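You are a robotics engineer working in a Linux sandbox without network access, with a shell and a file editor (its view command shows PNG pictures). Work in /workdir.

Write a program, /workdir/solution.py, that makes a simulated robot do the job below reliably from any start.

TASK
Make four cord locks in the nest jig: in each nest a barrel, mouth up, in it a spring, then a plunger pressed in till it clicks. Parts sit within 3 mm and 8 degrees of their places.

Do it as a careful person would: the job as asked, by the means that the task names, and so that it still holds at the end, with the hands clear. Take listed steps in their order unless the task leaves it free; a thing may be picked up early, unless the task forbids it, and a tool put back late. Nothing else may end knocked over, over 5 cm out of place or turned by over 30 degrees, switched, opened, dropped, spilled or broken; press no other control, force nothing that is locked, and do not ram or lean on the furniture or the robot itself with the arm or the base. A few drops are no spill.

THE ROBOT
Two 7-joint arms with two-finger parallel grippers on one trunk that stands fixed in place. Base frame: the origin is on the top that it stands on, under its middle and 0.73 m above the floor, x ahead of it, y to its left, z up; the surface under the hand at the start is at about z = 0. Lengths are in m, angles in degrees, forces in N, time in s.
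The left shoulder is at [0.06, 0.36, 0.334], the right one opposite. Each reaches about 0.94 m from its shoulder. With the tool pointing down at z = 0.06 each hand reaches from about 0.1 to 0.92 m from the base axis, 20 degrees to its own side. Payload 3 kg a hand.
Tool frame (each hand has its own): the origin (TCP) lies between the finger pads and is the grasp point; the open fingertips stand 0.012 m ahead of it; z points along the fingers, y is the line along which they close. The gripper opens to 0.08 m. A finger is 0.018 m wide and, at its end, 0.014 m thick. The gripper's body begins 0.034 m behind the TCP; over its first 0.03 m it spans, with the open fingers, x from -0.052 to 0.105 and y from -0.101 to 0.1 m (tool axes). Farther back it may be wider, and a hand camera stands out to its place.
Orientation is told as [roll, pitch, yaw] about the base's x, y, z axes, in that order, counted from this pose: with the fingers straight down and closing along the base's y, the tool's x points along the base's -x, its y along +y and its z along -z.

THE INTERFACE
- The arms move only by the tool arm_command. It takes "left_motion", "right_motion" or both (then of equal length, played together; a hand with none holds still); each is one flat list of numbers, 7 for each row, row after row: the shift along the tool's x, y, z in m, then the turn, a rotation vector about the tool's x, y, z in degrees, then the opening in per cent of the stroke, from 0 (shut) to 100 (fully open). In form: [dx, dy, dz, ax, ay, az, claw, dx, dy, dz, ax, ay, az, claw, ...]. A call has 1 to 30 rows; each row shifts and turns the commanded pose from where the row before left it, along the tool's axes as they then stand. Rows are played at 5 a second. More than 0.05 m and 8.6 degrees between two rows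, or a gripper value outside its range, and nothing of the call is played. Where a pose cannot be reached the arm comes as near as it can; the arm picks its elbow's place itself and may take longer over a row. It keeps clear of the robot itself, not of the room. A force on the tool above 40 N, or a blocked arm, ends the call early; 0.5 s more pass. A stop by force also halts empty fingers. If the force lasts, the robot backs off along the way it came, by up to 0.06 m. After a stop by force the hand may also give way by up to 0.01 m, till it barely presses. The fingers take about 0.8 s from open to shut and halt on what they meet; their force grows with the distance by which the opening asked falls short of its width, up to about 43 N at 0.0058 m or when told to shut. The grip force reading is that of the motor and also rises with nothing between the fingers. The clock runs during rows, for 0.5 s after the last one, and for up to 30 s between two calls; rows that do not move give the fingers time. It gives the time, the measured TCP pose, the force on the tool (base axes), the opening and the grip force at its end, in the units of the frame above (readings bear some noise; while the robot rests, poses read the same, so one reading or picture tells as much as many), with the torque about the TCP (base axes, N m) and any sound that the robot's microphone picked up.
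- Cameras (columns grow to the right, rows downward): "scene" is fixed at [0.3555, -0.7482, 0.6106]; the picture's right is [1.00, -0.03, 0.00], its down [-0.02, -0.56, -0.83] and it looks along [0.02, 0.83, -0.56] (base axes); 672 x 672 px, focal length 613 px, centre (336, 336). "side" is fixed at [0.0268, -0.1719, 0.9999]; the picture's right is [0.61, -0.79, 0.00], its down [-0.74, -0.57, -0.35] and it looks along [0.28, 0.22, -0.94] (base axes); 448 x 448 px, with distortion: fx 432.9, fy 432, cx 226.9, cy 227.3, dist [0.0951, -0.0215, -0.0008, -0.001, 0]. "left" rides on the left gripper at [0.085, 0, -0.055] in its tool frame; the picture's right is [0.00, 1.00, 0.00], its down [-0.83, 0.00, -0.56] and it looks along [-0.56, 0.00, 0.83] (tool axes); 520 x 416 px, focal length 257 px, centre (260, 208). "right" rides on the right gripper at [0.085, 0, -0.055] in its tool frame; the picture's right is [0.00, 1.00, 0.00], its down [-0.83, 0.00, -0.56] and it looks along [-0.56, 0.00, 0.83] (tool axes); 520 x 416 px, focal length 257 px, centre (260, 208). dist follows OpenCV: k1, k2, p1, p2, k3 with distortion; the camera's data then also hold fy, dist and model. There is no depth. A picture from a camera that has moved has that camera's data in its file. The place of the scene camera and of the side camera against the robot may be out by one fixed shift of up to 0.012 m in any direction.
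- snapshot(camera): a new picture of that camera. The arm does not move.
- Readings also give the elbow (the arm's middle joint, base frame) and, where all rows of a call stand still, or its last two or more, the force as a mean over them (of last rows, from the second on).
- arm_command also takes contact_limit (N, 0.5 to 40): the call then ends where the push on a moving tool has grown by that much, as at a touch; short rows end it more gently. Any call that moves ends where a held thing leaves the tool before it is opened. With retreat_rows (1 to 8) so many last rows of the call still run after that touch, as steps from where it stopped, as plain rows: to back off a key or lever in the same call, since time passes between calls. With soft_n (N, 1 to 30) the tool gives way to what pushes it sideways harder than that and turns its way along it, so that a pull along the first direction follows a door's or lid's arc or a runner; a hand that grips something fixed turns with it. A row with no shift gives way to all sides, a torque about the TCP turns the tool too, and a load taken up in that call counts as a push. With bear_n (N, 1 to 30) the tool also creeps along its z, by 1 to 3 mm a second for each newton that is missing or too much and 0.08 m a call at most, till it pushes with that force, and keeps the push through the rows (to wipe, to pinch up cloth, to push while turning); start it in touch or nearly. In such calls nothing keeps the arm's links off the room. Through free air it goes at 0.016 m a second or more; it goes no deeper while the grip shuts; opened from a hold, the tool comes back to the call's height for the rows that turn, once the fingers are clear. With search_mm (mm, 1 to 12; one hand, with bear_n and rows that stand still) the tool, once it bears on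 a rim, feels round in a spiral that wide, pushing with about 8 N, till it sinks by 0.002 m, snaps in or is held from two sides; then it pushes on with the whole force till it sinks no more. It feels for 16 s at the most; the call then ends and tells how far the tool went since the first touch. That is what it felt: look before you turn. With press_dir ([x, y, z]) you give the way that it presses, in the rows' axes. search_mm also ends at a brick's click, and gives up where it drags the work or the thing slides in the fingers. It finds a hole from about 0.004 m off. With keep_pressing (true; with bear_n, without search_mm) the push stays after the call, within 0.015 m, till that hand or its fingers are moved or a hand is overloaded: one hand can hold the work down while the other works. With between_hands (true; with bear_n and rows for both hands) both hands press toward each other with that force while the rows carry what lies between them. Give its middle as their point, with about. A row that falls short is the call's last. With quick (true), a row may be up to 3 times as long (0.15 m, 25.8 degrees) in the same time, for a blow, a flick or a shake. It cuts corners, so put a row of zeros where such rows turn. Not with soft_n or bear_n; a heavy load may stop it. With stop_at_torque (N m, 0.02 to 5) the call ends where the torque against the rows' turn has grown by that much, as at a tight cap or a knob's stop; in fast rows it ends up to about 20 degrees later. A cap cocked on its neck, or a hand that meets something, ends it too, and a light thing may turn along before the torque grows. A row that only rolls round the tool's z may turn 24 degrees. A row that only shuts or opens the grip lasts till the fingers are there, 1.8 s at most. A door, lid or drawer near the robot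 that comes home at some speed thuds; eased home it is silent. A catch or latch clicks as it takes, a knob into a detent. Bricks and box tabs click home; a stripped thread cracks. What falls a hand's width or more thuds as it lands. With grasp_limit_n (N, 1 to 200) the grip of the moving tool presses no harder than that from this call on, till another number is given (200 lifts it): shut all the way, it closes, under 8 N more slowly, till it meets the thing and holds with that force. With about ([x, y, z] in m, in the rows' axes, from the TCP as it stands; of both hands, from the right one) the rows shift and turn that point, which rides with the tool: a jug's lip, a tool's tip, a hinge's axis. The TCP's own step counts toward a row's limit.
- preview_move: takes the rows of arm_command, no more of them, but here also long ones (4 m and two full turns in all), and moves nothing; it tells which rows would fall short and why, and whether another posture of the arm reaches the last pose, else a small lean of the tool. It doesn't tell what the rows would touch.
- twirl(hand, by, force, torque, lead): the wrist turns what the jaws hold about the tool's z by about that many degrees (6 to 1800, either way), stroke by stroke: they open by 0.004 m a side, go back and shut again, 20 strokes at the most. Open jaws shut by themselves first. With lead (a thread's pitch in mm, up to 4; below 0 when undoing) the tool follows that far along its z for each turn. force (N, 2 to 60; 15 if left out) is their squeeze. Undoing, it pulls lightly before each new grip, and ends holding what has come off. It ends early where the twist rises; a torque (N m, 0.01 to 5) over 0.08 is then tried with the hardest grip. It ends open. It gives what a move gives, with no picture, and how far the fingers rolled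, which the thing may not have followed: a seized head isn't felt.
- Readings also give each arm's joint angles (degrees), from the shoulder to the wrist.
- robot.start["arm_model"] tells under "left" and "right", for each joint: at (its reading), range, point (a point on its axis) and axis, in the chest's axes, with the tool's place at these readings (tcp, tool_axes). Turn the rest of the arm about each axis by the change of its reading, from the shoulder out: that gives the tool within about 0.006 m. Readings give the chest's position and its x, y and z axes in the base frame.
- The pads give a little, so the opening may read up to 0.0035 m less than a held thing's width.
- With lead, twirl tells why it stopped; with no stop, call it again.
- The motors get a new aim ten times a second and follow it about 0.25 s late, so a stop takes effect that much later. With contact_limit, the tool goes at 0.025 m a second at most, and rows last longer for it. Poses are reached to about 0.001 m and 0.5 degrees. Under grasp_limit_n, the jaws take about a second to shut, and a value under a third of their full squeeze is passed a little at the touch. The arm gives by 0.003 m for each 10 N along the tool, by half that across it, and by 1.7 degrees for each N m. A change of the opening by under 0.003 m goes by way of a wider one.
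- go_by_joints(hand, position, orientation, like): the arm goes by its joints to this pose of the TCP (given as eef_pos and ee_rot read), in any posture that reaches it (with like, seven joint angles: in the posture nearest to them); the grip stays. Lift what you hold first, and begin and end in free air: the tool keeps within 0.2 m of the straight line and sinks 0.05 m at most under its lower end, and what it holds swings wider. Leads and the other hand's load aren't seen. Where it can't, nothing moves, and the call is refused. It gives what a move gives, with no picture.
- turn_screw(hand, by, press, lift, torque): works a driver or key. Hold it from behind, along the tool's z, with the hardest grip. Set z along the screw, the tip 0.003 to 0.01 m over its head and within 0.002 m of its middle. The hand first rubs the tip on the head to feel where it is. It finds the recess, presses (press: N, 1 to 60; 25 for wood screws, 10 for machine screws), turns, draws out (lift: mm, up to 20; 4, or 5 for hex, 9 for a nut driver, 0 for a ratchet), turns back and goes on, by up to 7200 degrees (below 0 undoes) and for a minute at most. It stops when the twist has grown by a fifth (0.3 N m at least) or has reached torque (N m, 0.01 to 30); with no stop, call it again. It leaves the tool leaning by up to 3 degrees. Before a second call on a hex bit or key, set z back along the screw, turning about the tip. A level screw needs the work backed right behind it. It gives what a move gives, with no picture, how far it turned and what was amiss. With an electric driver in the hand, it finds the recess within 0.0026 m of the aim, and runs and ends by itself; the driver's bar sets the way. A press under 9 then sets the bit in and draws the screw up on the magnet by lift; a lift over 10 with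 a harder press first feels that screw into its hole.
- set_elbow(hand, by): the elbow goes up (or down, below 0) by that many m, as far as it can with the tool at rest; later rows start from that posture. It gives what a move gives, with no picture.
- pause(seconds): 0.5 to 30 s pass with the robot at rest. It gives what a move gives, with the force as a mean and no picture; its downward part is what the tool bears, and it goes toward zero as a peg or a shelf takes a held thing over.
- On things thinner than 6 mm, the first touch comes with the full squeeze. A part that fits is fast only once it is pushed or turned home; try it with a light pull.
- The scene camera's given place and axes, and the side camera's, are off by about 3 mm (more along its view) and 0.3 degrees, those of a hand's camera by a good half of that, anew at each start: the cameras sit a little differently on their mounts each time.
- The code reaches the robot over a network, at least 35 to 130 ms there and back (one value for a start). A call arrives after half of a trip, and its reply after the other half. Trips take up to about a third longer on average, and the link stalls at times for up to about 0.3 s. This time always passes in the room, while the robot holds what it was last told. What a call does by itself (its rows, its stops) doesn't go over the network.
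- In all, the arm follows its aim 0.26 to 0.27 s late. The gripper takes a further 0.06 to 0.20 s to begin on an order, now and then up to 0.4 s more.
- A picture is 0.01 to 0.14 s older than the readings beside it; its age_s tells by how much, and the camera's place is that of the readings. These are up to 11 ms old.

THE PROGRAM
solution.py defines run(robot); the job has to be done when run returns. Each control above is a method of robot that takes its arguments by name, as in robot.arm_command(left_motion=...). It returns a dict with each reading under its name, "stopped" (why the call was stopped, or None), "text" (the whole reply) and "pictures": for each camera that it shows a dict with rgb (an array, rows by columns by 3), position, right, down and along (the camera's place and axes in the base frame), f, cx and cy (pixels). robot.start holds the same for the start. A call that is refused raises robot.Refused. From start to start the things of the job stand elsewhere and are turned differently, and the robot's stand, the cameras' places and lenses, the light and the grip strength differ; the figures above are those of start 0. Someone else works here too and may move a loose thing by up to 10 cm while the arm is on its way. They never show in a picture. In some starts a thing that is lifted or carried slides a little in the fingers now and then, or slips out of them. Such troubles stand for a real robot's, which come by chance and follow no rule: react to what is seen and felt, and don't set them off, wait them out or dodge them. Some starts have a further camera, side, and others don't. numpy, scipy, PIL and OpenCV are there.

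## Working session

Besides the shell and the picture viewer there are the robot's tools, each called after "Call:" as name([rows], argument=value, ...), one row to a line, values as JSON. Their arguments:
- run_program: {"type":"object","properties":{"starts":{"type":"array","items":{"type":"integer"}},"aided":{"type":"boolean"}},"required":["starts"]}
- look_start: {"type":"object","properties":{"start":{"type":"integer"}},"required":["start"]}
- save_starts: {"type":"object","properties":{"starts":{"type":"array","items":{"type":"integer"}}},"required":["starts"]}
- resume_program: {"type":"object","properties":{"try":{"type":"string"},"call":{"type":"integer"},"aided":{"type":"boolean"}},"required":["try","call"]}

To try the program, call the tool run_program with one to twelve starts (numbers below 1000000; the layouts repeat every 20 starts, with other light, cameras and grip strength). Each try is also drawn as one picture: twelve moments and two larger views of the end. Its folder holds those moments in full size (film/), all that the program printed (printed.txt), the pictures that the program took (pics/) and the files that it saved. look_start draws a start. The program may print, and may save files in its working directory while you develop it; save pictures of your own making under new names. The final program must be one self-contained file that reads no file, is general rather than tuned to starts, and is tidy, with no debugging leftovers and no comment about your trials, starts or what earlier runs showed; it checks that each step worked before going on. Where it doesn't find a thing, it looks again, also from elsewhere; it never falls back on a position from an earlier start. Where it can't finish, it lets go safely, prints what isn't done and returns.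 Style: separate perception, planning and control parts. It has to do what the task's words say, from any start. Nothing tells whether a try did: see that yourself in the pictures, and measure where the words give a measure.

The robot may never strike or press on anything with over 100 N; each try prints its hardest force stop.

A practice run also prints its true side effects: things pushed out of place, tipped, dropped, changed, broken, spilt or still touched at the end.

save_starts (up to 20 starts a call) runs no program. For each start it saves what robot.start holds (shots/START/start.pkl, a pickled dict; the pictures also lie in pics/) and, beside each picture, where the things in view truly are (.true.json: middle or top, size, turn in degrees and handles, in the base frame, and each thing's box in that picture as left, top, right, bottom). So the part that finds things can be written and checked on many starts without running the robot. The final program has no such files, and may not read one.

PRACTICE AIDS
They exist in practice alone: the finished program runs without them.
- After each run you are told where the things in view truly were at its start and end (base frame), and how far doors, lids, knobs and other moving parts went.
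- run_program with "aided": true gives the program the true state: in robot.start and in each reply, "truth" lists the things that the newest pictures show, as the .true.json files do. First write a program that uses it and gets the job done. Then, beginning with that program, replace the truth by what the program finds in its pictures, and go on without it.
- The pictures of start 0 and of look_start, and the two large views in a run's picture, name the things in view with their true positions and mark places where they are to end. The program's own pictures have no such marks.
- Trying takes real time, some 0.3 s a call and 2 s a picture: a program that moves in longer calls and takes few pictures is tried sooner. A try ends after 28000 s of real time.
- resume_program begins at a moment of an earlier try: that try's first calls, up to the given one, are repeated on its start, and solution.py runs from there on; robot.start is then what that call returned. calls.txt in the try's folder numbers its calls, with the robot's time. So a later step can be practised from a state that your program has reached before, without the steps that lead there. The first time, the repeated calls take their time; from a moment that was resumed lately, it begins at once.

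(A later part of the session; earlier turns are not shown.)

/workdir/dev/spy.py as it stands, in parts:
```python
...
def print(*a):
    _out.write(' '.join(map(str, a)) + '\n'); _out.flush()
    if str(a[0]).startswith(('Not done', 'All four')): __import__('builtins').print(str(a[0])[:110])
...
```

View /workdir/v/a.png

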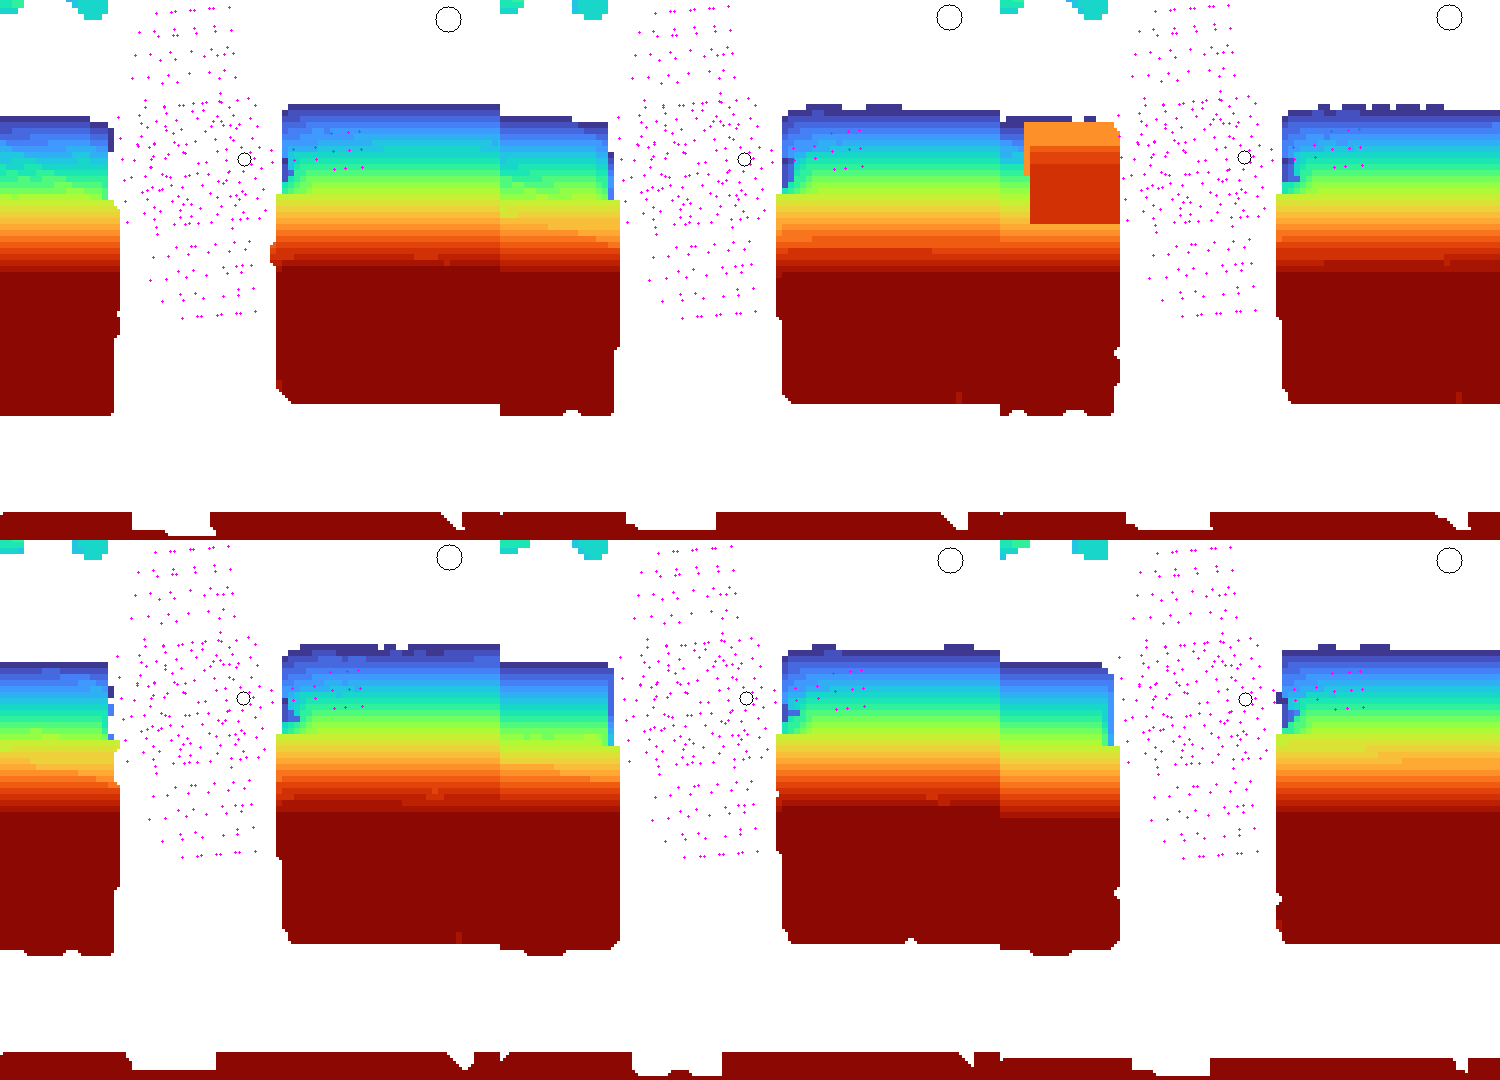

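```bash
cd /workdir && cmp solution.py v/solution_037.py && echo same && cat src/*.py | cmp - solution.py && echo built && python dev/lint.py; cat dev/t101.py; python dev/t101.py 037 038
```

```text
same
built
once: []
2170 lines; >100: 0 >105: 0 >110: 0 100
# for unaided runs: per nest the steepest late view that shows the open mouth before the plunger
exec(open('/workdir/dev/data.py').read())
import os
JIG={1:(.305,-.1),2:(.305,.05),3:(.255,0),4:(.255,-.05),5:(.305,.05),9:(.255,0),14:(.255,-.05),16:(.305,-.1),17:(.305,-.1),18:(.305,-.05)}
M=Pose(np.array([.085,0,-.055]),np.column_stack([[0,1,0],unit(np.array([-.83,0,-.56])),unit(np.array([-.56,0,.83]))]))
def views(run,mid):
    cams={h:Camera() for h in ('left','right')}; out=[]
    for f in sorted(glob.glob(f'{run}/pics/*.json'),key=lambda f:int(os.path.basename(f).split('_')[0])):
        h=os.path.basename(f)[:-5].split('_')[1]
        if h not in cams: continue
        j=json.load(open(f))
        if np.linalg.norm(np.array(j['position'])-mid)>.26: continue
        j['rgb']=cv2.imread(f[:-5]+'.png')[...,::-1].copy(); j['n']=os.path.basename(f).split('_')[0]
        R=np.column_stack([j[k] for k in ('right','down','along')])@M.R.T
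        out.append(View(j,cams[h],Pose(np.array(j['position'])-R@M.p,R),0.04))
    return out
rows=[]
for run in sorted(r for n in sys.argv[1:] for r in glob.glob(f'/workdir/runs/{n}*')):
    s=int(run.split('start')[1]); x,y=JIG.get(s%20,(.305,0)); mid=np.array([x,y,.02])
    V=views(run,mid)
    close=[v for v in V if angle_between(unit(v.eye.p-mid),UP)<18][:8]
    jig,m=calibrate(close,Jig(x,y,0))
    V=[replace(v) for v in V]; row=[]
    for nest in jig.nests():
        C=[(v,count_in_nest(v,nest)) for v in V if np.linalg.norm(v.project(v.tool.p)-v.project(nest+.01*UP))>62]
        last=[i for i,(v,c) in enumerate(C) if c==1]
        c2=[v for v,c in C[(last[-1] if last else 0):] if c==2]
        if not c2: row.append(np.zeros((96,96,3),np.uint8)); print(run,nest,[c for v,c in C if c is not None]); continue
        v=min(c2,key=lambda v:angle_between(unit(v.eye.p-nest),UP)+100*np.linalg.norm(v.eye.p-nest))
        t=crop(gam(v.picture['rgb']),v,np.r_[nest[:2],.028],.013,96); row.append(t)
    cv2.putText(row[0],str(s),(1,10),0,.4,(0,255,255)); rows.append(np.hstack(row+[np.full((96,6,3),255,np.uint8)]))
while len(rows)%4: rows.append(rows[0]*0)
cv2.imwrite('/workdir/v/a.png',np.vstack([np.hstack(rows[i:i+4]) for i in range(0,len(rows),4)]))
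```

View /workdir/v/a.png

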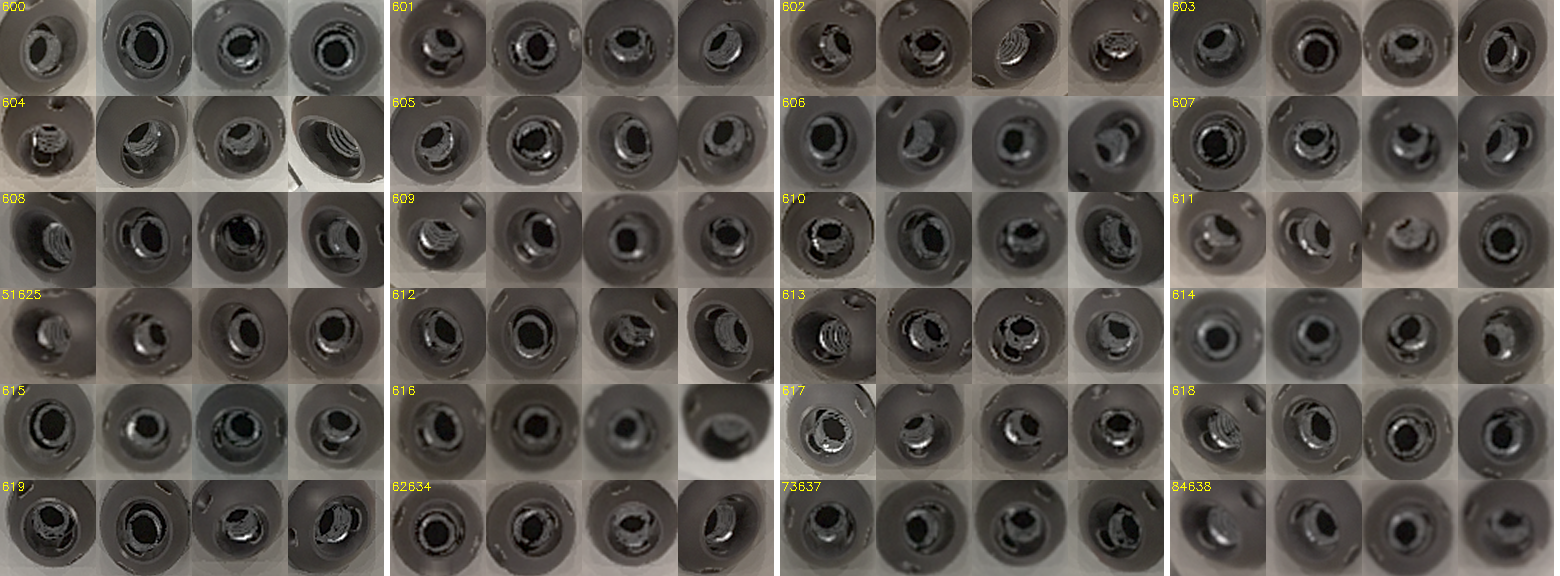

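```bash
cd /workdir; sed -n 1,200p solution.py
```

```text
022 (300-311) clean unaided 12/12; backup v/src_022, v/solution_022.py
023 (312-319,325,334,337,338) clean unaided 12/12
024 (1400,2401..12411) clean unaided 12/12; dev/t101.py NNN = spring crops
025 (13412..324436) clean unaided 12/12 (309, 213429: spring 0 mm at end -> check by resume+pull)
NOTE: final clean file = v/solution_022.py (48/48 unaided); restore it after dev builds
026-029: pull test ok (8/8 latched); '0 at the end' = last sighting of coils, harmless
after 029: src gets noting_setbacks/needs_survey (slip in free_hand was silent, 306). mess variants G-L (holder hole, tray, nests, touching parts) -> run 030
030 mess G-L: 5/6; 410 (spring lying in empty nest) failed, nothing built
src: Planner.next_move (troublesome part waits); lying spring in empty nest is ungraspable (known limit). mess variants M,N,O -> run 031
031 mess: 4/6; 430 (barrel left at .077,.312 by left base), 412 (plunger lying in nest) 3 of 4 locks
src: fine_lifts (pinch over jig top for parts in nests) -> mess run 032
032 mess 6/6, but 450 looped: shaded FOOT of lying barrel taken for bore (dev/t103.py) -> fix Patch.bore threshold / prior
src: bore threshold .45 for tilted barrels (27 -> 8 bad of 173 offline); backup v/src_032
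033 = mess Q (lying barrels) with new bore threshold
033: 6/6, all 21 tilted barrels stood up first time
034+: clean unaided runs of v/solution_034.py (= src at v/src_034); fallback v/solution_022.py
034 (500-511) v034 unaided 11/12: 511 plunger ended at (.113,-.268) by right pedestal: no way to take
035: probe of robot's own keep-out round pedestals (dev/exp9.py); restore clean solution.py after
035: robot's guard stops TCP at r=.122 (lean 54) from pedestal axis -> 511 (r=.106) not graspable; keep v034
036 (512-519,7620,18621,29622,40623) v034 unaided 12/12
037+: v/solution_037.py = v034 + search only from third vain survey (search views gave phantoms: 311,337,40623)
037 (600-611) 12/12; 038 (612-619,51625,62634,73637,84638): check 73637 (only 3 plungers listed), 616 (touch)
"""Assembles four cord locks (barrel, spring, plunger) in the nest jig.

The file has four parts: geometry, perception, planning and control.
Lengths are in m and forces in N. Angles are in degrees, except for joint angles (radians).
"""
import itertools
import re
from contextlib import contextmanager, suppress
from dataclasses import dataclass, field, replace
from functools import cache, cached_property

import cv2
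import numpy as np
from scipy import ndimage
from scipy.optimize import least_squares
from scipy.spatial.transform import Rotation

# ======================================================================================
# Geometry
# ======================================================================================

UP = np.array([0.0, 0.0, 1.0])
TOOL_DOWN = np.diag([-1.0, 1.0, -1.0])
STROKE = 0.08
FINGER_TIP = 0.012


def unit(v):
    return v / np.linalg.norm(v, axis=-1, keepdims=True)


def angle_between(a, b):
    return np.degrees(np.arccos(np.clip(np.dot(a, b), -1.0, 1.0)))


def apart(a, b):
    """Horizontal distance between two points."""
    return np.hypot(a[0] - b[0], a[1] - b[1])


@dataclass(frozen=True, eq=False)
class Pose:
    """A frame: its origin p, and its axes as the columns of R."""
    p: np.ndarray
    R: np.ndarray

    @staticmethod
    def from_reading(position, roll_pitch_yaw):
        turn = Rotation.from_euler("xyz", roll_pitch_yaw, degrees=True).as_matrix()
        return Pose(np.array(position, float), turn @ TOOL_DOWN)

    @staticmethod
    def leaning(position, yaw, lean):
        """A tool pose with level jaws; a positive lean raises the camera's side."""
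        return Pose.from_reading(position, [0.0, lean, yaw])

    def roll_pitch_yaw(self):
        return Rotation.from_matrix(self.R @ TOOL_DOWN).as_euler("xyz", degrees=True)

    def outward(self, points):
        return np.asarray(points) @ self.R.T + self.p

    def inward(self, points):
        return (np.asarray(points) - self.p) @ self.R

    def shifted(self, by):
        return Pose(self.p + by, self.R)


def circle(count):
    angles = np.arange(count) * 2 * np.pi / count
    return np.column_stack([np.cos(angles), np.sin(angles), 0 * angles])


def direction(tilt, heading):
    tilt, heading = np.radians([tilt, heading])
    return np.array([np.sin(tilt) * np.cos(heading), np.sin(tilt) * np.sin(heading), np.cos(tilt)])


def box_corners(xs, ys, zs):
    return np.array(list(itertools.product(xs, ys, zs)))


def finger_hulls(opening):
    """Corners of the convex pieces of both fingers, in the tool frame."""
    # Cross sections from the tip back: z, half width, inner face and outer face.
    sections = [(FINGER_TIP, 0.009, 0.0, 0.0142), (-0.007, 0.009, 0.0, 0.0155),
                (-0.024, 0.0105, 0.004, 0.0265), (-0.036, 0.0105, 0.004, 0.0265)]
    cuts = [box_corners((-w, w), (inner, outer), (z,)) + [0, opening / 2, 0]
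            for z, w, inner, outer in sections]
    return [np.vstack(pair) * [1, side, 1] for pair in zip(cuts, cuts[1:]) for side in (1, -1)]


# ======================================================================================
# Perception
# ======================================================================================

BENCH_X, BENCH_Y = (-0.05, 0.75), (-0.7, 0.7)
CELL = 0.002
GRID_SHAPE = tuple(round((b - a) / CELL) for a, b in (BENCH_X, BENCH_Y))


def bench_grid(z, cell=CELL):
    """Points of a level grid over the bench: rows run along x, columns along y."""
    xs, ys = (np.arange(round((b - a) / cell)) * cell + a for a, b in (BENCH_X, BENCH_Y))
    return np.stack(np.broadcast_arrays(xs[:, None], ys, z), -1).astype(np.float32)


def cells_of(points):
    """The points' indices in an array over the bench's grid."""
    cells = np.round((np.asarray(points)[..., :2] - [BENCH_X[0], BENCH_Y[0]]) / CELL).astype(int)
    return tuple(np.clip(cells[..., k], 0, GRID_SHAPE[k] - 1) for k in (0, 1))


def footprint(corners):
    """The cells of the bench's grid under a convex thing."""
    cells = (corners[:, 1::-1] - [BENCH_Y[0], BENCH_X[0]]) / CELL
    outline = cv2.convexHull(np.int32(cells * 16))
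    return cv2.fillConvexPoly(np.zeros(GRID_SHAPE, np.uint8), outline, 1, shift=4) > 0


def disc(radius):
    size = 2 * int(round(radius)) + 1
    return cv2.getStructuringElement(cv2.MORPH_ELLIPSE, (size, size))


def blur(image, sigma):
    return cv2.GaussianBlur(image.astype(np.float32), (0, 0), sigma)


def distance_to(mask):
    return cv2.distanceTransform(np.uint8(~mask), cv2.DIST_L2, 5).clip(0, 1e4)


def sample(image, pixels):
    """Values of an image at a two-dimensional array of (column, row) pairs; 0 outside it."""
    return cv2.remap(np.ascontiguousarray(image, np.float32), np.float32(pixels), None,
                     cv2.INTER_LINEAR)


@dataclass
class Camera:
    """What is learnt about a hand's camera.

    The rows of error are the offset of the arm's readings (base axes), and the shift and the
    turn of the camera on its mount (camera axes).
    """
    error: np.ndarray = field(default_factory=lambda: np.zeros((3, 3)))
    bench_hue: np.ndarray = field(default_factory=lambda: np.zeros(2))
    bench_grey: float = 160.0


@dataclass(frozen=True, eq=False)
class View:
    """A picture of a hand's camera, with the tool's state and the ground, once that is known."""
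    picture: dict
    camera: Camera
    reading: Pose
    opening: float
    ground: "Ground | None" = None

    @property
    def tool(self):
        return self.reading.shifted(self.camera.error[0])

    @cached_property
    def stated(self):
        axes = np.column_stack([self.picture[name] for name in ("right", "down", "along")])
        return Pose(np.array(self.picture["position"]), axes)

    @property
    def eye(self):
        offset, shift, turn = self.camera.error
        return Pose(self.stated.outward(shift) + offset, self.stated.R @ cv2.Rodrigues(turn)[0])

    @property
    def focal(self):
        return self.picture["f"]

    @cached_property
    def middle(self):
        return np.array([self.picture["cx"], self.picture["cy"]]) - 0.5

    @property
    def low_things(self):
        return self.ground.hulls if self.ground else ()

    def knowing(self, ground):
        return replace(self, ground=ground)

    def project(self, points):
        local = self.eye.inward(points)
        pixels = local[..., :2] * (self.focal / np.maximum(local[..., 2:], 1e-3)) + self.middle
        return np.clip(pixels, -5000, 5000)

    def on_level(self, pixels, z):
        """The points at height z that show at these pixels."""
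        eye, flat = self.eye, (pixels - self.middle) / self.focal
        rays = np.column_stack([flat, np.ones(len(flat))]) @ eye.R.T
        return eye.p + rays * (z - eye.p[2]) / np.minimum(rays[:, 2:], -1e-3)
```

```bash
cd /workdir && grep -nE "open\(|pickle|imread|imwrite|truth|np\.load|np\.save|debug|TODO|trial|layout|start [0-9]|run [0-9]" solution.py; echo ---; grep -n "print(" solution.py; echo ---; python -c "import ast,sys; ast.parse(open('solution.py').read()); import solution; print(solution.run)"; tail -60 solution.py; for r in runs/037* runs/038*; do echo "$r: $(tail -1 $r/printed.txt)"; done
```

```text
673:            trials = np.r_[centre[:2], np.clip(centre[2], *limits)] + self.LATTICE * reach / zoom
674:            trials[:, 2] = np.clip(trials[:, 2], *limits)
676:                cv2.remap(scores, np.float32(patch.view.project(trials[None]) - patch.corner), None,
678:            centre = trials[scores.argmax()]
---
115:def footprint(corners):
728:        flanges, block = (footprint(hull) for hull in jig.hulls())
731:            self.heights[footprint(corners)] = FLAT_TOP
733:            floor = cv2.erode(np.uint8(footprint(flats["tray"])), disc(TRAY_RIM_WIDTH / CELL))
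736:        nests = np.any([footprint(nest + (NEST_RADIUS - CELL) * RING) for nest in jig.nests()], 0)
740:            hollowed[footprint(flats["holder"])] = HOLDER_HOLE_FLOOR
763:    cluttered = (distance_to(clutter < 0.02) * CELL > 0.025) & ~footprint(0.14 * RING)
764:    votes *= (footprint(WORK_AREA) & ~cluttered)[cells_of(floor)]
1129:        heights = np.maximum(ground.heights, np.where(footprint(0.075 * RING), 0, trimmed))
1430:    taken = np.any([footprint(part.points) for part in parts] + [footprint(0.12 * RING)], 0)
2120:            print(f"Setback: {setback}.")
2165:        print("Not done: " + "; ".join(undone) + "." if undone else "All four cord locks are made.")
---
<function run at 0x7faeb7a9c720>
        before = list(self.stages)
        self.take_stock(self.look_at(self.scene.nests.mean(0), 3, 14), self.scene.ground)
        return self.stages != before

    @contextmanager
    def noting_setbacks(self):
        """Reports a setback instead of passing it on; a surprise calls for a new survey."""
        try:
            yield
        except Setback as setback:
            print(f"Setback: {setback}.")
            self.needs_survey |= isinstance(setback, Surprise)

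    def free_hand(self, arm):
        """Gets a hand out into free air, and anything that it holds safely down."""
        for attempt in range(4):
            with self.noting_setbacks():
                arm.retreat()
                if arm.load:
                    way = self.planner.way_to_bench(arm) if attempt < 3 else None
                    self.put_on_bench(arm, *(way or self.way_back))
                return
        with self.noting_setbacks():
            if arm.load:
                arm.slide(arm.aim.shifted(-arm.aim.p[2] * UP), 0.003, touch=3)
            arm.let_go()
            arm.retreat()

    def work(self):
        for _ in range(MOST_STEPS):
            if self.needs_survey and self.surveys == MOST_SURVEYS:
                return
            with self.noting_setbacks():
                if self.needs_survey:
                    self.survey()
                if not self.step():
                    return
            for arm in self.arms:
                self.free_hand(arm)

    def run(self):
        for arm in self.arms:
            with suppress(Setback):
                arm.slide(arm.aim.shifted(max(0, 0.33 - arm.aim.p[2]) * UP))
                arm.slide(park_stance(arm.kinematics).pose, step=0.045)
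            with suppress(Setback):
                arm.swing(park_stance(arm.kinematics))
            arm.parked = True
        self.work()
        for arm in self.arms:
            with suppress(Setback):
                self.park(arm)
        lacks = ("no barrel", "no spring", "no plunger", "a plunger that has not clicked")
        undone = [f"nest {nest + 1} has {lacks[stage]}" for nest, stage in enumerate(self.stages)
                  if stage < FINISHED]
        print("Not done: " + "; ".join(undone) + "." if undone else "All four cord locks are made.")


def run(robot):
    Job(robot).run()
runs/037_start600: All four cord locks are made.
runs/037_start601: All four cord locks are made.
runs/037_start602: All four cord locks are made.
runs/037_start603: All four cord locks are made.
runs/037_start604: All four cord locks are made.
runs/037_start605: All four cord locks are made.
runs/037_start606: All four cord locks are made.
runs/037_start607: All four cord locks are made.
runs/037_start608: All four cord locks are made.
runs/037_start609: All four cord locks are made.
runs/037_start610: All four cord locks are made.
runs/037_start611: All four cord locks are made.
runs/038_start51625: All four cord locks are made.
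runs/038_start612: All four cord locks are made.
runs/038_start613: All four cord locks are made.
runs/038_start614: All four cord locks are made.
runs/038_start615: All four cord locks are made.
runs/038_start616: All four cord locks are made.
runs/038_start617: All four cord locks are made.
runs/038_start618: All four cord locks are made.
runs/038_start619: All four cord locks are made.
runs/038_start62634: All four cord locks are made.
runs/038_start73637: All four cord locks are made.
runs/038_start84638: All four cord locks are made.
```

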